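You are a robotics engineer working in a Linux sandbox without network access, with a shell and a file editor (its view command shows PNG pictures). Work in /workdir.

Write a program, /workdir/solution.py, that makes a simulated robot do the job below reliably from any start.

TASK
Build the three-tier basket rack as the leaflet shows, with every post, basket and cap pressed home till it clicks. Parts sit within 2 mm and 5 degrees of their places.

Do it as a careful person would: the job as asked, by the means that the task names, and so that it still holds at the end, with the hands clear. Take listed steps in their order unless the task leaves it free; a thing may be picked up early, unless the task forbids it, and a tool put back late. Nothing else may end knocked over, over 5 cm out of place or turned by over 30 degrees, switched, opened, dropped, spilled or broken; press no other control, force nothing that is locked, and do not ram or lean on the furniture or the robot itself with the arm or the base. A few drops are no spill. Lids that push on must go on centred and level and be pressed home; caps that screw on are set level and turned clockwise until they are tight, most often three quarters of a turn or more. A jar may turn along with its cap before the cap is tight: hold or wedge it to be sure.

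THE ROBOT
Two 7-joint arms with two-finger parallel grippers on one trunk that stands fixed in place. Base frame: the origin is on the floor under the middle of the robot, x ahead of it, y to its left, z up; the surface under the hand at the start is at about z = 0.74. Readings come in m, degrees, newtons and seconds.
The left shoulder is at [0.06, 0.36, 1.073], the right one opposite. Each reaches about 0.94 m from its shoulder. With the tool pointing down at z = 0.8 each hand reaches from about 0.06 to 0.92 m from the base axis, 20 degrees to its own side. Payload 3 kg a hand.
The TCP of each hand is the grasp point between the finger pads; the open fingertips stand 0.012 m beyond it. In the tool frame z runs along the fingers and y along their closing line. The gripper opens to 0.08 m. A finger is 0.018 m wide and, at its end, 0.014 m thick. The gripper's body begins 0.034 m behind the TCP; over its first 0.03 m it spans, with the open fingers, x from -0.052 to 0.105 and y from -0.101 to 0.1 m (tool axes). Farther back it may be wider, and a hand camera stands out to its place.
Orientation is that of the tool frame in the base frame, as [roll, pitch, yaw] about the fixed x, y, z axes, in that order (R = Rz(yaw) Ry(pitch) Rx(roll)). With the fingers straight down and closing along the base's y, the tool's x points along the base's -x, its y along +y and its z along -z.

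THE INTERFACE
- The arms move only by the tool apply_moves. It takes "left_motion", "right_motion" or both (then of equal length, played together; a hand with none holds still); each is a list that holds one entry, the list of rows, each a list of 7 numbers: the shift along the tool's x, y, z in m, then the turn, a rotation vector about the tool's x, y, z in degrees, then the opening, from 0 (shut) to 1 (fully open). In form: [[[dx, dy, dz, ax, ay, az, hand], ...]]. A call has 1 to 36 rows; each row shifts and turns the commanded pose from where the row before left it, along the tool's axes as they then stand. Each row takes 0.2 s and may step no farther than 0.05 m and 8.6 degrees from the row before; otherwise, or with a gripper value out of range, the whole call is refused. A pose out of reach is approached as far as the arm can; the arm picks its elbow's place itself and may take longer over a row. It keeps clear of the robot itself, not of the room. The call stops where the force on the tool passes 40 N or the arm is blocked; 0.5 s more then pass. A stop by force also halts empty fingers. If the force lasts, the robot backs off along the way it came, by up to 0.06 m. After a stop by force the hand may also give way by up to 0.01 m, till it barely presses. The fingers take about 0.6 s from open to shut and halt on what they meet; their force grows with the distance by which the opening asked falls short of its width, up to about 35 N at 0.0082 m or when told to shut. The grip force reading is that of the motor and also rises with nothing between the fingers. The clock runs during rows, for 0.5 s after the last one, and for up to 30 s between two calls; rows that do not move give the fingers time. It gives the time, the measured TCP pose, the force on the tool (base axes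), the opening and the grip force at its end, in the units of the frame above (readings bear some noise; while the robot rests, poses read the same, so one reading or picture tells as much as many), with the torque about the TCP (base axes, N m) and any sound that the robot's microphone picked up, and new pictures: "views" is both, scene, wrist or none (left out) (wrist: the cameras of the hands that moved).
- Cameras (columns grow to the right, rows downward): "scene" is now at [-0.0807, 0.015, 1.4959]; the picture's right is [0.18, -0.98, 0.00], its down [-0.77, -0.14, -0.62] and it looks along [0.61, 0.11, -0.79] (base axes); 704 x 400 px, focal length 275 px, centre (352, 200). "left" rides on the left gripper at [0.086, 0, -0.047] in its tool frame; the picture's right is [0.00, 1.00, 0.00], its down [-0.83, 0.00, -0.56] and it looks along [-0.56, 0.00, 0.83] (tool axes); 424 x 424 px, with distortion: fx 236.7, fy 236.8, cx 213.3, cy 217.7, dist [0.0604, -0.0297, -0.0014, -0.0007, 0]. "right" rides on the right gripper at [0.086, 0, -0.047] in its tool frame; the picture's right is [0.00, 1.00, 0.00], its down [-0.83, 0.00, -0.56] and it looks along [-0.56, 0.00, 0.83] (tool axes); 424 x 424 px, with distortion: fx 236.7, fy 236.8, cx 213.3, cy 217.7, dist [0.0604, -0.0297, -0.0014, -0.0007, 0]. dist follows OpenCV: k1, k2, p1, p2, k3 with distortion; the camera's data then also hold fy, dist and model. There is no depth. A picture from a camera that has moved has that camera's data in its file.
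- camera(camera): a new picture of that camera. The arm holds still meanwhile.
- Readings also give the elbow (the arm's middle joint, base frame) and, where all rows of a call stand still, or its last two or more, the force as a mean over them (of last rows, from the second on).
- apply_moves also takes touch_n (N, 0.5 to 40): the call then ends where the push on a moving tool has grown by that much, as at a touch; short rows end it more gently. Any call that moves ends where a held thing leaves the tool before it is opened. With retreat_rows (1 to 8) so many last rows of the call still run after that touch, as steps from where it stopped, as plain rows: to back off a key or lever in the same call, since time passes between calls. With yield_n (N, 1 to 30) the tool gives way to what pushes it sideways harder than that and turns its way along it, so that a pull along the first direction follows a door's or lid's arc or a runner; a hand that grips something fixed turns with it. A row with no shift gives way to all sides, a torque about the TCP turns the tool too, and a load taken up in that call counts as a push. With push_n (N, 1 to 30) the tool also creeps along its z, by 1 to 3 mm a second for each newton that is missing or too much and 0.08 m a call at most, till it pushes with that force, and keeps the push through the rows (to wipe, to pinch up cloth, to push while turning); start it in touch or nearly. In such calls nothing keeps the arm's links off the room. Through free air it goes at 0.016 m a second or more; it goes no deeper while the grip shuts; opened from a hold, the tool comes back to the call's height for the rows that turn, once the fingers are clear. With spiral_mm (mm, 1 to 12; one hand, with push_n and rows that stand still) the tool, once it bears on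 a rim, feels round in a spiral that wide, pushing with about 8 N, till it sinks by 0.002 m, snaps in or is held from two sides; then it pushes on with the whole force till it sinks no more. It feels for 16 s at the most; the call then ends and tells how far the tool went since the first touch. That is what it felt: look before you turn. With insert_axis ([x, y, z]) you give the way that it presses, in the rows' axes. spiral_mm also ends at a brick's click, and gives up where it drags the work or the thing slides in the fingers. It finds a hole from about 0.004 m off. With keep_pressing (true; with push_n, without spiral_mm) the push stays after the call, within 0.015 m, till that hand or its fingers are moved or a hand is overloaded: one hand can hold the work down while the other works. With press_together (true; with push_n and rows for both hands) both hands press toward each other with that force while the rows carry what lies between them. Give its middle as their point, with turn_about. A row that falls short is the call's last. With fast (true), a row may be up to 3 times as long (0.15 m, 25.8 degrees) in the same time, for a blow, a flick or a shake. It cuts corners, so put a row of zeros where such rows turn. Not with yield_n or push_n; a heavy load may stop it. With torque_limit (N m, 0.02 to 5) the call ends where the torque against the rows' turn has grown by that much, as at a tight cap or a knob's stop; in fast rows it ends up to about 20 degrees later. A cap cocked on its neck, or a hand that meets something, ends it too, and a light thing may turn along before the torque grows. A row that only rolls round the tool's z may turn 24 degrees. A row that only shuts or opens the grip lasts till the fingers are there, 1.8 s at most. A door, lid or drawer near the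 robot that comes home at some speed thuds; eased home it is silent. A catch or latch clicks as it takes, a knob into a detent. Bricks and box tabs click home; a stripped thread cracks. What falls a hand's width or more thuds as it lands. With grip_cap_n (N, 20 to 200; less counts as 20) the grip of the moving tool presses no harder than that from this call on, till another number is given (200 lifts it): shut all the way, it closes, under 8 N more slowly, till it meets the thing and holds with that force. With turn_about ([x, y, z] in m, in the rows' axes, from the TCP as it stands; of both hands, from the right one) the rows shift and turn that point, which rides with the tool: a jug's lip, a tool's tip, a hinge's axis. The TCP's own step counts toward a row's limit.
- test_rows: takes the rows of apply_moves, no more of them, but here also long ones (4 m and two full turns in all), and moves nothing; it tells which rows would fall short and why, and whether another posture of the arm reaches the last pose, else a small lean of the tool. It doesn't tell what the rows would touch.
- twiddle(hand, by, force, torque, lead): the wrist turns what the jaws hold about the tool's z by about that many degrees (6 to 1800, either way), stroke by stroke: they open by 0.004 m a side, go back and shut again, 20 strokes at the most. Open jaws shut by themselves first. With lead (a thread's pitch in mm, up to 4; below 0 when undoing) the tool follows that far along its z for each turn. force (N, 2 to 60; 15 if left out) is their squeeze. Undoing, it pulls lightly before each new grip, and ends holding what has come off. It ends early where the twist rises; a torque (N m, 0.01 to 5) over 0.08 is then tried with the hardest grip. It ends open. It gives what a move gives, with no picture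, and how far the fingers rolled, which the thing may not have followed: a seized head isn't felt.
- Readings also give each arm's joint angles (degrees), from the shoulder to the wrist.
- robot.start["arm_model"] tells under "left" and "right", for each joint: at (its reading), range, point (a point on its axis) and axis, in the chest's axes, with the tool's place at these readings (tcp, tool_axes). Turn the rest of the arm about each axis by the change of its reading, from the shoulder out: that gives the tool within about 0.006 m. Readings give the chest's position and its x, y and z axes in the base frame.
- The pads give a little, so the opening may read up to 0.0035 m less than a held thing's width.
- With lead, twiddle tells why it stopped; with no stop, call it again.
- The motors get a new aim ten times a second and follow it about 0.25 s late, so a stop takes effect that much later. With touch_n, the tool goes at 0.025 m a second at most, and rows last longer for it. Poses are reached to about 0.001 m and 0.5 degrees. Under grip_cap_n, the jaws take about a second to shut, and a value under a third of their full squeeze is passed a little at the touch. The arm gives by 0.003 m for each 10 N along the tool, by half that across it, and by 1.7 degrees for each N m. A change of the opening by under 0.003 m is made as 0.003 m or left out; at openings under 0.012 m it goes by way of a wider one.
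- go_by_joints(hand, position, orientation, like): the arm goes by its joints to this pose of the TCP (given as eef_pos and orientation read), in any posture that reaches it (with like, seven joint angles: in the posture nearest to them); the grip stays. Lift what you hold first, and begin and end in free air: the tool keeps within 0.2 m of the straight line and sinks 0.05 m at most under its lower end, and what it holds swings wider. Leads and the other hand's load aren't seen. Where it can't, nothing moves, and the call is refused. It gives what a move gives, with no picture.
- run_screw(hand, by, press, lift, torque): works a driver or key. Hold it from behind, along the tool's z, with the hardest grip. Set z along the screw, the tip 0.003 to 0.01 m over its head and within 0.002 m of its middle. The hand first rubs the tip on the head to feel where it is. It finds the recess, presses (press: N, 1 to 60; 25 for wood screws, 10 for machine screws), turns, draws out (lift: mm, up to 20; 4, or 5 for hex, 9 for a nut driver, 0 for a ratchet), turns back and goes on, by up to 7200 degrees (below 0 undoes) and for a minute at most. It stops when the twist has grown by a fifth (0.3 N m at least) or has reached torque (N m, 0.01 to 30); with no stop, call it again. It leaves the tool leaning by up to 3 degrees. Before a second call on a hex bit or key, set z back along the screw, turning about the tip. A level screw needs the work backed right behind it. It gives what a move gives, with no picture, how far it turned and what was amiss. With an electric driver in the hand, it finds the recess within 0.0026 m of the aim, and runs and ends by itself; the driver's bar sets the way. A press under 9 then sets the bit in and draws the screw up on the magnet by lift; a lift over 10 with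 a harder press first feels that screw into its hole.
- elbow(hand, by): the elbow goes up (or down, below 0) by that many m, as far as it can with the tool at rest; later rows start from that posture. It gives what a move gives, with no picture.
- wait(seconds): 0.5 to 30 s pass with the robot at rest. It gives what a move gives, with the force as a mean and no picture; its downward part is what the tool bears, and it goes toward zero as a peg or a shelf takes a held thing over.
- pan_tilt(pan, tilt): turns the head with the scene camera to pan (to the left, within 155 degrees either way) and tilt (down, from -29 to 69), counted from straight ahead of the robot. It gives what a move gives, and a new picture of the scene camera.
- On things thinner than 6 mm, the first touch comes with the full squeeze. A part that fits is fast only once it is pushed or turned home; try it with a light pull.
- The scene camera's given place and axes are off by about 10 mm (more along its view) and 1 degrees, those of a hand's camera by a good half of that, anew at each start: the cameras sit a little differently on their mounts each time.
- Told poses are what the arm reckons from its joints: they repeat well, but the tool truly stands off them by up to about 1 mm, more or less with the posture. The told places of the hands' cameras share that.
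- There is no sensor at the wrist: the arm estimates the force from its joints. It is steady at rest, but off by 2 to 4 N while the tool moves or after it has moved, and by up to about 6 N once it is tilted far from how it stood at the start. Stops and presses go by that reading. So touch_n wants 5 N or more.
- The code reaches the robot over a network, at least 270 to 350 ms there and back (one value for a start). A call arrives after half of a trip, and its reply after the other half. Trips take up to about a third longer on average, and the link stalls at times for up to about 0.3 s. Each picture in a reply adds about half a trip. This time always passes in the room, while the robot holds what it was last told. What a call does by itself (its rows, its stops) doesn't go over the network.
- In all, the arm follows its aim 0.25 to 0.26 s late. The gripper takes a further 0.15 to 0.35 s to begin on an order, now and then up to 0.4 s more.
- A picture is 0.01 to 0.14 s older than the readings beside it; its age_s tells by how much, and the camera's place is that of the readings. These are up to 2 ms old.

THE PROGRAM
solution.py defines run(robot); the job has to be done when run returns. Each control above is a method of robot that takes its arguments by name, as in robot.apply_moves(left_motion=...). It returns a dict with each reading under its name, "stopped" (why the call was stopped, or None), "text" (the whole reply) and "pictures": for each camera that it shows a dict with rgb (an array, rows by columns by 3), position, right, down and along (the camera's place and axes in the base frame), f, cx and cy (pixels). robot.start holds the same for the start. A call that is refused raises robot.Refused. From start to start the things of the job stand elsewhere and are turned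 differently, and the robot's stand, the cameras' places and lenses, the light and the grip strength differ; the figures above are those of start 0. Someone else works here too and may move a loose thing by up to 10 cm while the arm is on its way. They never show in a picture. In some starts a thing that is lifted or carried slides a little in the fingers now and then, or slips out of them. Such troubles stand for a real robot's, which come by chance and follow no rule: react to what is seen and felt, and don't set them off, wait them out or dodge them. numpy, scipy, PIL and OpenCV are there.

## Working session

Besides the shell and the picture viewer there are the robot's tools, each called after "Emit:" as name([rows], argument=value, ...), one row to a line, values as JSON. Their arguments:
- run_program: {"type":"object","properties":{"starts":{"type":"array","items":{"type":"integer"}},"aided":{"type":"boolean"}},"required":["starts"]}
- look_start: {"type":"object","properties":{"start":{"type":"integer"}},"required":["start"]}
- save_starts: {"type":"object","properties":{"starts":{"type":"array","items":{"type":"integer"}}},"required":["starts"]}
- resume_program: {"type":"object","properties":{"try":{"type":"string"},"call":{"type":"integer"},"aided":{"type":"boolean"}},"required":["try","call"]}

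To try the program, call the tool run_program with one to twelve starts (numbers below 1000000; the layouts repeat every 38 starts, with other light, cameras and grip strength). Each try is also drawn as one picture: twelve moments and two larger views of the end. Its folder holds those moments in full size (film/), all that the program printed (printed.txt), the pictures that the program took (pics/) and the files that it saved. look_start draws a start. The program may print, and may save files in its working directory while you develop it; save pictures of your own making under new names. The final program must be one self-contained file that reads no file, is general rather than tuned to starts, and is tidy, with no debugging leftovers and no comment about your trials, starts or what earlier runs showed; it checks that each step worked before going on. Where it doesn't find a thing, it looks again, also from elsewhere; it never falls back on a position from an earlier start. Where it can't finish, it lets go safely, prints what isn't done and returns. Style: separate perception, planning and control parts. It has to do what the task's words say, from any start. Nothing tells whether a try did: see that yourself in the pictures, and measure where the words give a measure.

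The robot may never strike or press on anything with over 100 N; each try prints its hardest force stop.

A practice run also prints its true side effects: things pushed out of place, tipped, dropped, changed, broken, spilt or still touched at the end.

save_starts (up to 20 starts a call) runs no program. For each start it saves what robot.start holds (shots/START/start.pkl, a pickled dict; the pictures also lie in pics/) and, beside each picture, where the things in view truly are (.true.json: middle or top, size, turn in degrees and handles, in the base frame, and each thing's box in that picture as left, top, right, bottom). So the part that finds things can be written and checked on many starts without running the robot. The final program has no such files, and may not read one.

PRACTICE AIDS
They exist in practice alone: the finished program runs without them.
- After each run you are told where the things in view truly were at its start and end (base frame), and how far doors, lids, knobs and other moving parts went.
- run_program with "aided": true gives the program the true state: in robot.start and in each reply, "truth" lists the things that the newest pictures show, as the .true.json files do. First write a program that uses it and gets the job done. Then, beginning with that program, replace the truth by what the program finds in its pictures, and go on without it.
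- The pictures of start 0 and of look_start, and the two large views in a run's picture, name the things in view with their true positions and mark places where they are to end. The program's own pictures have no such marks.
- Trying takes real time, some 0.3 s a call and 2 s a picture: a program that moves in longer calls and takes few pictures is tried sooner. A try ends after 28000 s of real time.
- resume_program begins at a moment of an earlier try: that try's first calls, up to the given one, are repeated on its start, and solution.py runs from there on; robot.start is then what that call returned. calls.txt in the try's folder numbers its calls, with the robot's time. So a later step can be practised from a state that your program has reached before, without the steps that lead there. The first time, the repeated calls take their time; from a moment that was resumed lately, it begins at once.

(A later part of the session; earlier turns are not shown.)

```bash
cd /workdir/dev; cat src/21_room.py src/22_plans.py
```

```text
def hand_boxes(opening):
    """The hand as boxes in the tool frame, (low, high); the two finger ends come first."""
    half = opening / 2
    return np.array([((-0.009, half, -0.012), (0.009, half + 0.014, FINGERTIP)),
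                     ((-0.009, -half - 0.014, -0.012), (0.009, -half, FINGERTIP)),
                     ((-0.011, half + 0.004, -0.034), (0.011, half + 0.026, -0.014)),
                     ((-0.011, -half - 0.026, -0.034), (0.011, -half - 0.004, -0.014)),
                     ((-0.035, -0.102, -0.11), (0.035, 0.102, -0.034)),
                     ((-0.052, -0.05, -0.11), (0.105, 0.05, -0.034)),
                     ((-0.06, -0.06, -0.26), (0.06, 0.06, -0.11))])


def box_distance(boxes, tool, points, ample=0.03):
    """The least distance between the points and boxes that ride on the tool; negative inside."""
    local = tool[:3, :3].T @ (points - tool[:3, 3]).T
    low, high = boxes.transpose(1, 2, 0)[..., None]
    local = local[:, ((local > low.min(1) - ample) & (local < high.max(1) + ample)).all(0)]
    beyond = np.maximum(low - local[:, None], local[:, None] - high)
    distance = np.sqrt((np.maximum(beyond, 0) ** 2).sum(0)) + np.minimum(beyond.max(0), 0)
    return distance.min(initial=ample)


def clearance(arm, tool, opening, points, load=None):
    """The room left around the hand, its load and the forearm."""
    boxes = hand_boxes(opening)
    if load is not None:
        boxes = np.vstack([boxes, [[load.points().min(0), load.points().max(0)]]])
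    wrist = transform(tool, (0, 0, -0.207))
    toward_elbow = unit(unit(SHOULDERS[arm] - wrist) + 0.2 * UP)
    forearm = wrist + np.outer((0.088, 0.17, 0.25), toward_elbow)
    high = points[points[:, 2] > wrist[2] - 0.12]
    return min(box_distance(boxes, tool, points),
               np.linalg.norm(high[:, None] - forearm, axis=2).min(initial=1.0) - 0.07)


def height_over_ground(world, tool, boxes):
    corners = transform(tool, np.vstack([box(low, high) for low, high in boxes]))
    return (corners[:, 2] - world.ground(corners, 0.003)).min()


def pose_cost(world, arm, tool, opening, points, least_room=0.003):
    """How cramped and strained the arm is at a pose; infinite where it cannot be."""
    reach = reach_margin(arm, tool)
    aside = transform(tool, [(0, 0, 0), (0, 0, -0.2)])[:, 1] - world.middle[1]
    if reach < 0 or np.abs(aside).max() > WORK_WIDTH \
            or height_over_ground(world, tool, hand_boxes(opening)[2:]) < 0.003:
        return np.inf
    room = clearance(arm, tool, opening, points)
    if room < least_room:
        return np.inf
    across = max(0.0, -SIDES[arm] * aside[0])
    folded = stretch(arm, shifted(tool, 0.03 * UP)) < EASY_STRETCH
    return (2 * (1 - ramp(room, 0, 0.02)) ** 2 + 1 - ramp(reach, 0, 0.05) + 16 * folded
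            + 3 * across + (np.inf if across > 0.23 else 10 * max(0.0, across - 0.15)))


def tool_path(arm, start, goal, step=0.042, turn=7.5, pivot=(0, 0, 0)):
    """Evenly spaced poses up to the goal, along which the pivot goes straight."""
    ends = [wrist_angles(arm, pose) for pose in (start, goal)]
    points = [transform(pose, pivot) for pose in (start, goal)]
    sweep = np.linalg.norm(ends[1] - ends[0])
    length = np.linalg.norm(points[1] - points[0]) + np.radians(sweep) * np.linalg.norm(pivot)
    count = max(1, int(np.ceil(length / step)), int(np.ceil(sweep / turn)))
    poses = [tool_pose(points[0] + u * (points[1] - points[0]), *(ends[0] + u * (ends[1] - ends[0])))
             @ frame(-np.asarray(pivot)) for u in np.arange(1, count + 1) / count]
    return [within_reach(arm, pose, start, goal) for pose in poses]


def plan_route(world, arm, start, goal, opening, load, pivot):
    """Up, across and down: the waypoints of the lowest crossing that passes over everything."""
    hang = 0.02 if load is None else max(0.02, load.points()[:, 2].max())
    points = world.obstacles() if world.boards else np.zeros((0, 3))
    routes = []
    for height in np.arange(world.table + (0.115 if world.boards else 0.2) + hang, world.table + 0.43, 0.02):
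        ends = [within_reach(arm, at_height(pose, max(height, pose[2, 3])), pose) for pose in (start, goal)]
        room = min(clearance(arm, pose, opening, points, load)
                   for pose in ends[:1] + tool_path(arm, *ends, 0.04, 15, pivot))
        routes.append((room, ends))
        if room > 0.025:
            break
    ends = max(routes, key=lambda route: route[0])[1]
    waypoints = [start, *ends, goal]
    return [pose for before, pose in zip(waypoints, waypoints[1:])
            if not np.allclose(before, pose, atol=1e-5)] or [goal]


@dataclass
class Grasp:
    """A way to take a part, and what can be done with the part when it is held so."""
    tool: np.ndarray
    opening: float
    width: float
    purpose: str                                        # 'fit', 'hand over' or 'set down'
    cost: float
    arm: str = None


def turned_tools(part, leans, rolls=(0,), turn=0):
    """Tool orientations, at the origin, whose fingers close across the axis of a post or cap."""
    axis = part.pose[:3, 2]
    if abs(axis[2]) > 0.95:
        yaws, rolls = np.arange(-180, 180, 15), (0,)
    else:
        yaws = np.degrees(np.arctan2(axis[1], axis[0])) + turn + np.array([0, 180])
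    return [(tool_pose((0, 0, 0), yaw, lean, roll), wrap(yaw), lean)
            for yaw in yaws for lean in leans for roll in rolls]


def pads_on(world, tool, point, opening):
    """The tool with the middle of its pads on the point, or as near as the ground allows."""
    tool = shifted(tool, point) @ frame((0, 0, -0.003))
    return shifted(tool, max(0.0, 0.002 - height_over_ground(world, tool, hand_boxes(opening)[:2])) * UP)


def righting_lean(axis_in_tool):
    """The tool's lean that stands a held part's axis upright, or upside down if that is nearer."""
    return wrap(np.degrees(np.arctan2(-axis_in_tool[0], axis_in_tool[2])), 180)


def post_grasps(world, part):
    if tilt_of(part.pose) < 15:
        top = transform(part.pose, (POST_LENGTH - POST_GRIP) * UP)
        return [Grasp(shifted(tool, top), 0.036, WIDTHS['post'], 'fit', abs(yaw) / 90)
                for tool, yaw, _ in turned_tools(part, [0])]
    grasps = []
    for tool, _, lean in turned_tools(part, (0, 15, 30)):
        top_is_free = tool[:3, 0] @ part.pose[:3, 2] < 0 and lean == 0
        grasps.append(Grasp(pads_on(world, tool, transform(part.pose, 0.028 * UP), 0.032), 0.032, WIDTHS['post'],
                            'hand over' if top_is_free else 'set down', 0 if top_is_free else 4 + lean / 15))
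    return grasps


def cap_grasps(world, part):
    tilt, axis, grasps = tilt_of(part.pose), part.pose[:3, 2], []
    if tilt < 15:
        for tool, yaw, lean in turned_tools(part, (0, 15, 30, 42, -10, -18)):
            tool = shifted(tool, transform(part.pose, CAP_GRIP * UP))
            grasps.append(Grasp(tool, 0.036, WIDTHS['cap'], 'fit' if lean == 0 else 'set down',
                                abs(yaw) / 180 + (lean != 0) * 3 + abs(lean) / 15))
        return grasps
    for tool, _, lean in turned_tools(part, (-18, -9, 0, 10, 20, 30, 40), (0, 8, -8)):
        seen_from_tool = tool[:3, :3].T @ axis
        needed = righting_lean(seen_from_tool)
        left_over = abs(needed - np.clip(needed, *SETTING_LEANS))
        wrong_way_up = (seen_from_tool[2] > 0) != (tilt > 110)
        cost = (9 if wrong_way_up else left_over / 10) + abs(lean) / 60 + 4 * (tilt > 110) \
            + abs(tool_angles(tool)[2]) / 4
        grasps.append(Grasp(pads_on(world, tool, transform(part.pose, 0.016 * UP), 0.036),
                            0.036, WIDTHS['cap'], 'set down', cost))
    if tilt < 110:
        grasps += [Grasp(pads_on(world, tool, part.middle, 0.04), 0.04, 0.0225, 'set down', 14)
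                   for tool, _, _ in turned_tools(part, (0, 20, -15), turn=90)]
    else:
        for tool, yaw, _ in turned_tools(part, (0, 180 - tilt) if tilt < 165 else (0,)):
            if tool[:3, 2] @ axis > 0.96:
                tool = shifted(tool, part.pose[:3, 3]) @ frame((0, 0, -STEM_GRIP))
                grasps.append(Grasp(tool, 0.030, WIDTHS['stem'], 'hand over', abs(yaw) / 180))
    return grasps


def divider_grasps(world, part):
    top = transform(part.pose, DIVIDER_GRIP * UP)
    return [Grasp(tool_pose(top, yaw), 0.022, WIDTHS['divider'], 'fit', abs(wrap(yaw + 60 * np.sign(top[1]))) / 180)
            for yaw in yaw_of(part.pose) + np.array([0, 180])]


def basket_grasps(world, part):
    """Across the middle of a long rim, leaning along it if need be."""
    return [Grasp(part.pose @ tool_pose((along, wall * RIM_MIDDLE, RIM_GRIP + abs(lean) * 5e-5), yaw, lean),
                  0.032, WIDTHS['rim'], 'fit', abs(lean) / 12 + abs(along) * 30)
            for wall in (1, -1) for yaw in (0, 180) for lean in (0, 10, -10, 20, -20)
            for along in (0, 0.012, -0.012)]


def rate_grasps(world, part, arms, without=()):
    """The possible grasps of a part by these arms, the best first."""
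    choices = {'post': post_grasps, 'cap': cap_grasps, 'divider': divider_grasps}.get(part.kind, basket_grasps)
    points, own, rated = world.obstacles([part, *without]), part.points(), []
    points = points[np.abs(points - part.middle).max(1) < 0.45]
    for grasp, arm in itertools.product(choices(world, part), arms):
        cost = pose_cost(world, arm, grasp.tool, grasp.opening, points)
        if np.isfinite(cost) and box_distance(hand_boxes(grasp.opening)[4:], grasp.tool, own) > 0.005:
            rated.append(replace(grasp, cost=grasp.cost + cost, arm=arm))
    return sorted(rated, key=lambda grasp: grasp.cost)


def basket_placing(arm, held, target):
    """The tool pose that puts a held basket on the target, either way round, and its cost."""
    tools = [target @ level_frame((0, 0, 0), turn) @ inverse(held) for turn in (0, 180)]
    reach, tool = max(((min(reach_margin(arm, tool), reach_margin(arm, shifted(tool, 0.05 * UP))), tool)
                       for tool in tools), key=lambda item: item[0])
    return tool, 2 * (1 - ramp(reach, 0, 0.06)) if reach > 0 else np.inf


def plan_basket_grasp(world, part, target, without=()):
    """The best grasp from which the basket can also be put on the target, or None."""
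    rated = [(grasp.cost + basket_placing(grasp.arm, inverse(grasp.tool) @ part.pose, target)[1], grasp)
             for grasp in rate_grasps(world, part, SIDES, without)]
    cost, grasp = min(rated, key=lambda item: item[0], default=(np.inf, None))
    return grasp if np.isfinite(cost) else None


def footprint_distance(pose, points):
    """The level distance of points from a basket's outline."""
    beyond = np.abs(transform(inverse(pose), points)[..., :2]) - BASKET_HALF
    return np.linalg.norm(np.maximum(beyond, 0), axis=-1)


def plan_rack_place(world):
    """A place between the boards where both arms reach the rack and have room beside it."""
    middle = world.middle
    tall = np.vstack([part.points() for part in world.parts('post') + world.parts('divider')] + [world.scenery])
    baskets = np.vstack([part.points() for part in world.parts('pink') + world.parts('yellow')] + [world.scenery])
    caps = np.array([part.middle for part in world.parts('cap')]).reshape(-1, 3)
    hemmed_in = np.array([not rate_grasps(world, cap, SIDES) for cap in world.parts('cap')])
    outline_points = np.pad(box(-BASKET_HALF, BASKET_HALF), ((0, 0), (0, 1)))
    choices = []
    for x, y in itertools.product(np.arange(max(0.42, world.front_edge + 0.105), 0.78, 0.015),
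                                  middle[1] + np.arange(-0.04, 0.041, 0.01)):
        pose = level_frame((x, y, world.table + FOOT_HEIGHT), 90)
        tops = [tool_pose(socket + 0.28 * UP) for socket in transform(pose, SOCKETS)]
        reach = np.array([[reach_margin(arm, top) for arm in SIDES] for top in tops])
        to_caps = footprint_distance(pose, caps)
        cost = (40 * np.maximum(0.03 - reach.max(1), 0).sum() + 0.3 * (reach < 0).sum()
                + 100 * max(0.0, world.board_depth(transform(pose, outline_points)).max() + 0.015)
                + 40 * max(0.0, 0.09 - footprint_distance(pose, tall).min(initial=1.0))
                + 100 * max(0.0, 0.03 - footprint_distance(pose, baskets).min(initial=1.0))
                + 0.7 * (to_caps < CAP_ROOM).sum() + 200 * np.maximum(0.06 - to_caps, 0) @ hemmed_in
                + 5 * abs(y - middle[1]) + abs(x - 0.5))
        choices.append((cost, pose))
    return min(choices, key=lambda choice: choice[0])[1]


def plan_fitting(world, arm, kind, held, place):
    """The tool pose at which a held part is home, with the camera over the basket: (cost, pose)."""
    seat = world.seat(kind, place)
    inward = -20 * np.sign(seat[1, 3] - world.rack[1, 3])
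    choices = []
    for turn in (0, 180) if kind == 'divider' else np.arange(0, 360, 10):
        tool = seat @ level_frame((0, 0, 0), turn) @ inverse(held)
        reach = min(reach_margin(arm, tool), reach_margin(arm, shifted(tool, 0.04 * UP)))
        cost = abs(wrap(tool_angles(tool)[0] - inward)) / 90 + 1 - ramp(reach, 0, 0.03)
        choices.append((cost if reach > 0 else np.inf, tool))
    return min(choices, key=lambda choice: choice[0])


def best_place(world, arm, kind, held):
    """The open socket or slot that this arm should fill next, and its cost: own side first."""
    choices = [(np.inf, None)]
    for place in world.open_places(kind):
        x, y = world.seat(kind, place)[:2, 3] - world.rack[:2, 3]
        cost = plan_fitting(world, arm, kind, held, place)[0]
        own_side = y * SIDES[arm] > 0
        choices.append((0.1 * cost - x if own_side else cost + 5 + x, place))
    return min(choices, key=lambda choice: choice[0])


def needs_inspection(part):
    return not part.inspected and part.kind in ('cap', 'divider')


def plan_inspection(world, part):
    """An arm and its tool poses: one facing a divider, or two that see a cap unhidden."""
    if part.kind == 'divider':
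        arm = max(SIDES, key=lambda arm: SIDES[arm] * part.middle[1])
        return arm, [tool_pose(part.pose[:3, 3] + 0.125 * UP, wrap(yaw_of(part.pose) + 90, 180))]
    points = world.obstacles([part])
    points = points[np.abs(points - part.middle).max(1) < 0.45]
    choices = []
    for arm, yaw, (ahead, above) in itertools.product(SIDES, np.arange(-180, 180, 20),
                                                      ((0.02, 0.09), (0.02, 0.13), (-0.04, 0.13), (0.07, 0.13))):
        tool = tool_pose(part.middle, yaw) @ frame((ahead, 0, -above))
        cost = pose_cost(world, arm, tool, 0.06, points, least_room=0.01)
        if np.isfinite(cost):
            camera = transform(tool, CAMERA_PLACE)
            sight_line = part.middle + np.outer(np.linspace(-0.12, 1, 20), camera - part.middle)
            hidden = 1 - ramp(cKDTree(points).query(sight_line)[0].min(), 0.01, 0.025)
            floor_behind = sight_line[0, 0] - 0.02 < world.front_edge
            choices.append((cost + 3 * hidden + 2 * floor_behind + 8 * above + abs(yaw) / 300
                            + 10 * abs(ahead - 0.02), arm, yaw, tool))
    pairs = [(first[0] + second[0], first[1], [first[3], second[3]])
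             for first, second in itertools.combinations(choices, 2)
             if first[1] == second[1] and 55 < abs(wrap(first[2] - second[2])) < 125]
    return min(pairs, key=lambda pair: pair[0])[1:] if pairs else None


def plan_setting_down(world, arm, load):
    """A tool pose that stands the load on a clear, flat spot from where it can be fitted."""
    points = world.obstacles()
    rack = world.rack if world.tiers else world.site
    next_arms = fitting_arms(world, load.kind) or list(SIDES)
    spots = plane_grid(MAP_LOW, MAP_HIGH, 0.015, world.table).reshape(-1, 3)
    depth = world.board_depth(spots)
    flat = cv2.erode(world.bare.astype(np.uint8), np.ones((17, 17)))
    spots = spots[((depth > 0.025) | ((depth < -0.02) & (map_values(flat, spots) > 0.99)))
                  & (spots[:, 0] > world.front_edge + 0.045) & (footprint_distance(rack, spots) > CAP_ROOM + 0.02)]
    room = cKDTree(points[:, :2]).query(spots[:, :2])[0]
    spots, room = spots[room > 0.03], room[room > 0.03]
    reach = np.array([min(reach_margin(arm, tool), max(reach_margin(other, tool) for other in next_arms))
                      for tool in map(tool_pose, spots + 0.05 * UP)])
    costs = (3 * (1 - ramp(room, 0.03, 0.09)) + 3 * (1 - ramp(reach, 0, 0.1))
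             + 2 * (1 - ramp(spots[:, 0] - world.front_edge, 0.045, 0.1))
             + 2 * (1 - ramp(footprint_distance(rack, spots), CAP_ROOM, 0.2))
             + 3 * np.linalg.norm(spots - rack[:3, 3], axis=1))
    axis = load.pose[:3, 2]
    stays_lying = abs(axis[1]) > 0.5 or (load.kind != 'cap' and abs(axis[2]) < 0.3)
    lean = 0.0 if stays_lying else np.clip(righting_lean(axis), *SETTING_LEANS)
    choices = []
    for number in np.argsort(costs + 100 * (reach < 0))[:25]:
        for yaw in np.arange(-180, 180, 30):
            tool = tool_pose((0, 0, 0), yaw, lean)
            body = transform(tool, np.vstack(load.bodies()))
            tool = shifted(tool, np.r_[spots[number, :2] - body[:, :2].mean(0),
                                       world.ground(spots[number]) - body[:, 2].min()])
            cost = pose_cost(world, arm, tool, 0.036, points, least_room=0.008)
            choices.append((cost + costs[number] + abs(wrap(yaw + 45 * SIDES[arm])) / 180, tool))
    cost, tool = min(choices, key=lambda choice: choice[0], default=(np.inf, None))
    return tool if np.isfinite(cost) else None


def plan_hand_over(world, giver, load):
    """Tool poses of both hands, with the top of the giver's load pointing at the other hand."""
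    side = SIDES[giver]
    taker = tool_pose((0.5, -0.02 * side, world.table + 0.41), -90 * side, 90)
    part = taker @ STANDARD_HOLDS[load.kind]
    tools = [part @ level_frame((0, 0, 0), turn) @ inverse(load.pose) for turn in np.arange(0, 360, 2)]
    return max(tools, key=lambda tool: tool[2, 0] - tool[2, 2]), taker


def fitting_arms(world, kind):
    """The arms that reach an open place for this kind of part; both, if its turn has not come."""
    if kind != world.next_kind() or kind in COLOURS:
        return list(SIDES)
    return [arm for arm in SIDES if np.isfinite(best_place(world, arm, kind, STANDARD_HOLDS[kind])[0])]


def plan_grasp(world, part):
    """The grasp that brings a part nearest to being fitted, or None."""
    if part.kind in COLOURS:
        return plan_basket_grasp(world, part, world.next_tier())
    grasps = rate_grasps(world, part, SIDES)
    if part.kind == world.next_kind():
        costs = {arm: best_place(world, arm, part.kind, STANDARD_HOLDS[part.kind])[0] for arm in SIDES}
        grasps = [replace(grasp, cost=grasp.cost + min(10, costs[grasp.arm] if grasp.purpose == 'fit' else 10))
                  for grasp in grasps]
    return min(grasps, key=lambda grasp: grasp.cost, default=None)


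def follow_grasp(world, part, planned):
    """The grasp nearest to the planned one for the part's renewed pose; None if that is far off."""
    choices = [(*difference(grasp.tool, planned.tool), grasp) for grasp in rate_grasps(world, part, [planned.arm])]
    return min((choice for choice in choices if choice[0] < 0.025 and choice[1] < 12),
               key=lambda choice: choice[0] + 0.002 * choice[1], default=[None])[-1]


def choose_part(world, kind):
    """The loose part to take next: an easy one, but first those that are in the way of later steps."""
    parts = world.parts(kind)
    if kind in COLOURS:
        return next(iter(parts), None)
    ahead = [plan_basket_grasp(world, basket, world.next_tier(), parts) for basket in world.parts('pink')]

    def cost(part):
        grasp = plan_grasp(world, part)
        aloofness = sum(8 * min(0.3, np.linalg.norm(part.middle - later.tool[:3, 3])) for later in ahead if later)
        aloofness += 50 * min(0.15, footprint_distance(world.rack, part.middle)) * (world.tiers == 1)
        return (grasp.cost if grasp else 50) + aloofness - 2 * part.inspected

    return min(parts, key=cost, default=None)


def caps_in_the_way(world):
    """The caps that will be hard to get at once the rack has grown beside them."""
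    rack = world.rack if world.tiers else world.site
    return [cap for cap in world.parts('cap') if footprint_distance(rack, cap.middle) < CAP_ROOM]


def between_the_pads(load):
    """A gripped post's or cap's pose in the tool frame, once the flat pads have lined it up."""
    axis = load.pose[:3, 2]
    return centred(load.kind, load.middle * [1, 0, 1], unit(axis * [1, abs(axis[1]) > 0.7, 1]))


def refit(world, load, place, tool):
    """The tool pose nearest to the given one at which the load is home."""
    seat = world.seat(load.kind, place)
    turn = yaw_of(inverse(seat) @ tool @ load.pose)
    if load.kind == 'divider':
        turn -= wrap(turn, 180)
    return seat @ level_frame((0, 0, 0), turn) @ inverse(load.pose)


def peeking_pose(home, load):
    """Above a basket's home and to the side, so that the camera also sees the floor below."""
    return shifted(home, 0.035 * UP + 0.125 * unit(home[:3, :3] @ (load.pose[:3, 3] * [0, 1, 0])) * [1, 1, 0])


def plan_pressing(world, arms):
    """The first arm that can press on the top basket's floor, and its tool pose at the touch."""
    point = transform(world.rack, (FLOOR_HALF_THICKNESS + FINGERTIP) * UP)
    tool = tool_pose(point, wrap(yaw_of(world.rack) + 90, 180))
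    return next((arm for arm in arms if reach_margin(arm, shifted(tool, 0.05 * UP)) > 0.02),
                max(arms, key=lambda arm: reach_margin(arm, tool))), tool


def parking_pose(world, arm):
    y = world.middle[1] + 0.46 * SIDES[arm] if world.boards else 0.4 * SIDES[arm]
    return tool_pose((0.42, y, world.table + 0.38))


def easy_joints(arm, pose):
    """Rough joint angles, with the elbow straight up, for a pose like the parking pose."""
    x, y = pose[:2, 3] - SHOULDERS[arm][:2]
    turn = SIDES[arm] * -np.degrees(np.arctan2(y, x)) * -SIDES[arm]
    return [turn, -35.0, 0.0, 144.0, 0.0, 70.0, SIDES[arm] * -turn]


def opening_view(world, arm, attempt):
    """A tool pose that overlooks one side of the table; each attempt takes another."""
    x, y = ((0.52, 0.2), (0.36, 0.28), (0.6, 0.42))[attempt % 3]
    return tool_pose((x, y * SIDES[arm], world.table + 0.38))


def work_area(world, views):
    """The point between the two dividers' places, or None if nothing was found to go by."""
    if world.boards:
        return world.middle[:2]
    found = [rough_basket(views, colour, world.table) for colour in COLOURS[1:]]
    found = [pose[:2, 3] for pose in found if pose is not None]
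    if not found:
        return None
    x, y = np.mean(found, 0)
    return np.array([x - 0.21, y if len(found) == 2 else y - 0.3 * np.sign(y)])


def survey_views(world, arm, area, attempt):
    """Tool poses high over one side of the work area, a little different at each attempt."""
    offset = (0.03, 0.0, -0.03)[attempt % 3]
    return [tool_pose((max(0.3, area[0] + x + offset), area[1] + (y + offset) * SIDES[arm], world.table + 0.38), 0, lean)
            for x, y, lean in ((-0.04, 0.47, 10), (0.15, 0.4, 0), (-0.06, 0.28, 10), (-0.04, 0.08, 10), (0.15, 0.12, 0))]


def calibration_views(arm, basket):
    """Tool poses that look at a basket from different sides."""
    return [within_reach(arm, tool_pose(basket[:3, 3], yaw * SIDES[arm], lean) @ frame((0, 0, -0.17)))
            for yaw, lean in ((40, 15), (0, 0), (-45, 25), (-90, 0), (-120, 25), (-165, 10))]
```

```bash
cd /workdir/dev; cat src/10_view.py src/11_basket.py
```

```text
# ======================================================================================
# Perception: pictures
# ======================================================================================

def ramp(values, low, high):
    return np.clip((values - low) / (high - low), 0, 1)


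def blur(image, sigma):
    return cv2.GaussianBlur(image, (0, 0), sigma)


def finger_corners(gap, side):
    """Corners of the two convex pieces of a finger, its end and its strut, in the tool frame."""
    end = box((-0.010, gap / 2, -0.010), (0.010, gap / 2 + 0.015, FINGERTIP))
    strut = np.vstack([box((-0.010, gap / 2 + 0.001, -0.010), (0.010, gap / 2 + 0.017, -0.006)),
                       box((-0.012, gap / 2 + 0.004, -0.046), (0.012, gap / 2 + 0.028, -0.024))])
    return [piece * [1, side, 1] for piece in (end, strut)]


class View:
    """A picture of a hand camera, placed with the arm's current estimate of its mount."""

    def __init__(self, picture, arm):
        self.arm, self.tool, self.gap = arm, arm.pose.copy(), arm.gap
        self.number = next(PICTURES)  #DBG
        self.rgb = np.asarray(picture['rgb'], np.float32)
        axes = np.column_stack([picture['right'], picture['down'], picture['along']])
        self.told = frame(picture['position'], Rotation.from_matrix(axes).as_rotvec())
        self.focal = np.array([picture['f'], picture.get('fy', picture['f'])], float)
        self.centre = np.array([picture['cx'], picture['cy']], float)
        self.distortion = np.array(picture.get('dist', np.zeros(5)), float)
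        red, green, blue = np.moveaxis(self.rgb, 2, 0)
        self.light = (red + green + blue) / 3
        total = 3 * self.light + 40
        self.warmth, self.rosiness = (red - blue) / total, (red - 2 * green + blue) / total
        self.find_wood_and_grey()
        self.update()

    def find_wood_and_grey(self):
        """Soft masks of bare wood and of colourless things, with the wood as the white balance."""
        woody = (np.abs(self.warmth - 0.22) < 0.09) & (np.abs(self.rosiness) < 0.05)
        warmth, rosiness, light = (np.median(image[woody]) if woody.sum() > 2000 else usual for
                                   image, usual in ((self.warmth, 0.2), (self.rosiness, 0), (self.light, 110)))
        cooler = warmth - self.warmth
        neutral = 1 - ramp(np.abs(self.rosiness - rosiness), 0.04, 0.10)
        self.wood = neutral * (1 - ramp(np.abs(cooler), 0.08, 0.13))
        self.grey = neutral * ramp(cooler, 0.03, 0.16) * (1 - ramp(cooler, 0.28, 0.36))
        self.pale = self.grey * ramp(self.light / light, 0.55, 1.0)

    def update(self):
        """Takes over the arm's estimate of the camera mount, and masks the fingers."""
        self.camera = self.told @ frame(self.arm.mount[:3], self.arm.mount[3:])
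        self.position = self.camera[:3, 3]
        pieces = [transform(self.tool, piece) for side in (1, -1)
                  for piece in finger_corners(self.gap, side)]
        margin = 3 if self.arm.mount.any() else 31
        self.clear = 1 - cv2.dilate(self.silhouette(*pieces), np.ones((margin, margin)))

    def past(self, load):
        """This view without what a held part hides."""
        view = copy.copy(self)
        hidden = self.silhouette(*(transform(self.tool, body) for body in load.bodies()))
        view.clear = self.clear * (1 - cv2.dilate(hidden, np.ones((5, 5))))
        return view

    def project(self, points, camera=None):
        camera = self.camera if camera is None else camera
        local = (np.asarray(points, float) - camera[:3, 3]) @ camera[:3, :3]
        depth = np.maximum(local[..., 2], 1e-4)
        x, y = local[..., 0] / depth, local[..., 1] / depth
        k1, k2, p1, p2, _ = self.distortion
        r2 = np.minimum(x * x + y * y, 2.5)
        radial, inside = 1 + k1 * r2 + k2 * r2 * r2, r2 < 2.5
        u = x * radial + inside * (2 * p1 * x * y + p2 * (r2 + 2 * x * x))
        v = y * radial + inside * (p1 * (r2 + 2 * y * y) + 2 * p2 * x * y)
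        return np.clip(np.stack([u, v], -1) * self.focal + self.centre, -5000, 5000)

    def rays(self, pixels):
        matrix = np.array([[self.focal[0], 0, self.centre[0]], [0, self.focal[1], self.centre[1]],
                           [0, 0, 1]])
        flat = cv2.undistortPoints(np.asarray(pixels, float).reshape(-1, 1, 2), matrix,
                                   self.distortion).reshape(-1, 2)
        return unit(np.column_stack([flat, np.ones(len(flat))]) @ self.camera[:3, :3].T)

    def on_plane(self, pixels, z):
        rays = self.rays(pixels)
        return self.position + rays * ((z - self.position[2]) / np.minimum(rays[:, 2:], -0.05))

    def sample(self, image, points):
        """The image's values where the points appear; zero outside the picture."""
        return sample_pixels(image, self.project(points))

    def sees(self, points):
        return self.sample(self.clear, points) > 0.99

    def silhouette(self, *bodies):
        """The picture mask of convex bodies, each given by its corners."""
        mask = np.zeros(self.light.shape, np.uint8)
        for corners in bodies:
            hull = cv2.convexHull(np.round(self.project(corners) * 16).astype(np.int32))
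            cv2.fillConvexPoly(mask, hull, 1, shift=4)
        return mask.astype(np.float32)

    def tint(self, colour):
        """An image that is high on a basket of this colour, and low on wood."""
        return {'blue': -self.warmth, 'pink': self.rosiness, 'yellow': -self.rosiness}[colour]

    def coloured(self, colour):
        warmth, rosiness = blur(self.warmth, 0.8), blur(self.rosiness, 0.8)
        if colour == 'blue':
            return warmth < -0.13
        if colour == 'pink':
            return (rosiness > 0.09) & (rosiness > 0.62 * warmth)
        return (rosiness < -0.09) & (warmth > 0.2)


def sample_pixels(image, pixels):
    flat = np.asarray(pixels, np.float32).reshape(-1, 2)
    padded = np.pad(flat, ((0, -len(flat) % 256), (0, 0))).reshape(-1, 256, 2)
    values = cv2.remap(image, padded, None, cv2.INTER_LINEAR, borderValue=0)
    values = values.reshape(-1, *image.shape[2:])[:len(flat)]
    return values.reshape(*np.shape(pixels)[:-1], *image.shape[2:])


def plane_grid(low, high, step, z=0.0):
    """Points of a level grid, indexed [x, y]."""
    xs, ys = (np.arange(a, b + step / 2, step) for a, b in zip(low, high))
    return np.stack(np.meshgrid(xs, ys, [z], indexing='ij'), -1)[:, :, 0]


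def peaks(score, spacing, threshold):
    """Indices of the local maxima, the highest first."""
    found = np.argwhere((score == ndimage.maximum_filter(score, spacing)) & (score > threshold))
    return found[np.argsort(-score[tuple(found.T)])]


# ======================================================================================
# Perception: baskets
# ======================================================================================

@dataclass
class Sighting:
    """A basket's pose in one view, with the floor holes that gave it."""
    view: View
    pose: np.ndarray
    holes: np.ndarray
    pixels: np.ndarray


def basket_mask(view, colour):
    mask = view.coloured(colour) * view.clear
    mask = cv2.morphologyEx(mask.astype(np.uint8), cv2.MORPH_CLOSE, np.ones((7, 7)))
    return ndimage.binary_fill_holes(mask).astype(np.float32)


def overlap(view, mask, pose):
    """Intersection over union of a mask and a basket's silhouette, where the view is clear."""
    model = view.silhouette(transform(pose, BASKET_HULL)) * view.clear
    shared = float(np.vdot(model, mask))
    return shared / max(model.sum() + mask.sum() - shared, 1.0)


def basket_outlines(view, colour, floor_z):
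    """Rough poses of coloured patches that have a basket's outline, as (quality, pose)."""
    labels, count = ndimage.label(basket_mask(view, colour))
    found = []
    for label in np.flatnonzero(np.bincount(labels.ravel(), minlength=2)[1:] > 1200) + 1:
        mask = (labels == label).astype(np.float32)
        points = view.on_plane(np.argwhere(mask)[::7, ::-1], floor_z + 0.035)
        (x, y), (first, second), angle = cv2.minAreaRect(points[:, :2].astype(np.float32) * 1000)
        if not 100 < max(first, second) < 340:
            continue

        def place(values):
            return level_frame((values[0] / 500, values[1] / 500, floor_z), values[2])

        starts = [np.array([x / 2, y / 2, angle + turn]) for turn in (0, 90)]
        fits = [minimize(lambda values: -overlap(view, mask, place(values)), start,
                         method='Nelder-Mead',
                         options={'initial_simplex': np.vstack([start, start + 6 * np.eye(3)]),
                                  'xatol': 0.5, 'fatol': 0.003, 'maxfev': 70})
                for start in starts]
        best = min(fits, key=lambda fit: fit.fun)
        seen = view.sees(transform(place(best.x), np.vstack([SOCKETS, HOLES[::12]]))).mean()
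        found.append((-best.fun - 0.3 * (1 - seen), place(best.x)))
    return sorted((item for item in found if item[0] > 0.7), key=lambda item: -item[0])


def hole_centres(view, colour, pose):
    """Centres of hole-like spots, in the floor plane of a basket at this rough pose."""
    step = 0.00075
    grid = plane_grid((-0.12, -0.085), (0.12, 0.085), step)
    pixels = view.project(transform(pose, grid))
    tint = sample_pixels(view.tint(colour), pixels)
    response = blur(tint, 0.0055 / step) - blur(tint, 0.00225 / step)
    usable = cv2.erode(sample_pixels(view.clear, pixels), np.ones((15, 15)), borderValue=0) > 0.99
    inside = sample_pixels(basket_mask(view, colour), pixels) > 0.5
    spots = peaks(response, 11, 0.008)
    spots = spots[(usable & inside)[tuple(spots.T)]]
    if len(spots) < 12:
        return np.zeros((0, 2))
    strength = response[tuple(spots.T)]
    i, j = spots[strength > 0.3 * np.median(strength[:40])].T
    middle = response[i, j]
    offsets = [0.5 * (a - b) / np.minimum(a + b - 2 * middle, -1e-9) for a, b in
               ((response[i - 1, j], response[i + 1, j]), (response[i, j - 1], response[i, j + 1]))]
    return grid[i, j, :2] + step * np.column_stack(offsets)


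def grow_lattice(points, seed):
    """Numbers the points that lie on one square lattice with the seed: (chosen, indices)."""
    scaled = (points - seed) / HOLE_PITCH
    lifted = np.column_stack([scaled, np.ones(len(scaled))])
    index = scaled
    for radius in (1.5, 2.5, 3.5, 5, 8, 13, 13):
        nearest = np.round(index)
        chosen = (np.linalg.norm(index - nearest, axis=1) < (0.3 if radius < 3 else 0.2)) \
            & (np.linalg.norm(nearest, axis=1) < radius)
        if chosen.sum() < 5 or np.linalg.matrix_rank(lifted[chosen], 0.5) < 3:
            return np.zeros(len(points), bool), nearest
        warp = cv2.findHomography(scaled[chosen], nearest[chosen])[0] if chosen.sum() > 24 else None
        if warp is None:
            index = lifted @ np.linalg.lstsq(lifted[chosen], nearest[chosen], rcond=None)[0]
        else:
            index = cv2.perspectiveTransform(scaled[None], warp)[0]
    return chosen, nearest


def holes_in_sight(view, pose, holes):
    """Which holes neither the basket's walls nor the fingers hide."""
    toward = transform(inverse(pose), view.position) - holes
    at_rim = holes + toward * (0.041 / np.maximum(toward[:, 2:], 1e-3))
    return (np.abs(at_rim[:, :2]) < [0.099, 0.057]).all(1) & view.sees(transform(pose, holes))


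def solve_pose(view, pose, holes, pixels, level=False):
    """The pose near the given one that puts the holes on their pixels, and the misses."""
    if level:
        pose = level_frame(pose[:3, 3], yaw_of(pose))

    def place(values):
        return pose @ frame(values[:3], (0, 0, values[3]) if level else values[3:])

    fit = least_squares(lambda values: (view.project(transform(place(values), holes)) - pixels).ravel(),
                        np.zeros(4 if level else 6), loss='cauchy', f_scale=0.6, x_scale=1e-3,
                        max_nfev=25)
    return place(fit.x), np.linalg.norm(fit.fun.reshape(-1, 2), axis=1)


def match_floor(view, colour, pose):
    """Matches the floor's holes near a rough pose; the outline tells which hole is which."""
    points = hole_centres(view, colour, pose)
    if len(points) < 16:
        return None
    crowd = np.array([len(near) for near in cKDTree(points).query_ball_point(points, 0.03)])
    seeds = points[np.argsort(np.linalg.norm(points, axis=1) * 100 - crowd)[:5]]
    (chosen, index), seed = max(((grow_lattice(points, seed), seed) for seed in seeds),
                                key=lambda item: item[0][0].sum())
    if chosen.sum() < 16:
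        return None
    index = index[chosen] + np.round(seed / HOLE_PITCH - [0, 0.5]) + [0, 0.5]
    pixels = view.project(transform(pose, np.pad(points[chosen], ((0, 0), (0, 1)))))
    holes = np.pad(index * HOLE_PITCH, ((0, 0), (0, 1)))
    pose, misses = solve_pose(view, pose, holes, pixels)
    trust = 1 / (1 + (misses / (3 * np.median(misses))) ** 4)
    mask = basket_mask(view, colour)
    mask *= cv2.dilate(view.silhouette(transform(pose, BASKET_HULL)), np.ones((61, 61)))
    choices = []
    for offset in itertools.product(range(-2, 3), repeat=2):
        moved = pose @ frame((*(offset * HOLE_PITCH), 0))
        same = np.abs((index - offset)[:, None] - HOLE_INDEX).sum(2) < 0.1
        missed = (holes_in_sight(view, moved, HOLES) & ~same.any(0)).sum()
        in_solid_middle = (np.abs(index - offset) < 0.6).all(1)
        score = trust @ (same.any(1) - 4.0 * in_solid_middle) - missed + 200 * overlap(view, mask, moved)
        choices.append((score, moved, same, missed))
    _, pose, same, missed = max(choices, key=lambda choice: choice[0])
    spot, hole = np.nonzero(same & holes_in_sight(view, pose, HOLES))
    if len(spot) < max(16, 0.8 * missed) or overlap(view, mask, pose) < 0.55:
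        return None
    return Sighting(view, pose, HOLES[hole], pixels[spot])


def sight_basket(view, colour, guess, level=False):
    """The basket's exact pose, starting from a rough one; None if it is not there."""
    sighting = match_floor(view, colour, guess)
    sighting = sighting and match_floor(view, colour, sighting.pose)
    if sighting is None:
        return None
    sighting.pose, misses = solve_pose(view, sighting.pose, sighting.holes, sighting.pixels, level)
    return sighting if np.median(misses) < 1.2 or level else None


def search_basket(view, colour, guess, level=False):
    """As sight_basket, but tries the whole picture if the basket is not at the guess."""
    sighting = sight_basket(view, colour, guess, level)
    if sighting is None:
        for _, pose in basket_outlines(view, colour, guess[2, 3]):
            pose = level_frame(pose[:3, 3], yaw_of(guess) + wrap(yaw_of(pose) - yaw_of(guess), 180))
            sighting = sighting or sight_basket(view, colour, pose, level)
    return sighting


def solve_mount(sightings, floor_z, floor_doubt):
    """Hand-eye calibration from views of one basket that stands level.

    Returns the camera's offset from its told place, the basket's pose and the mean miss in pixels.
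    """
    first = sightings[0].pose

    def place(values):
        return level_frame(first[:3, 3] + values[6:9], yaw_of(first) + np.degrees(values[9]))

    def misses(values):
        offset = frame(values[:3], values[3:6])
        return np.concatenate([(s.view.project(transform(place(values), s.holes), s.view.told @ offset)
                                - s.pixels).ravel() * 0.15 for s in sightings]
                              + [values[:3] / 0.006, values[3:6] / 0.015,
                                 [(place(values)[2, 3] - floor_z) / floor_doubt]])

    fit = least_squares(misses, np.zeros(10), loss='soft_l1', x_scale=1e-3, max_nfev=40)
    return fit.x[:6], place(fit.x), np.sqrt(np.mean(fit.fun[:-7] ** 2)) / 0.15
```

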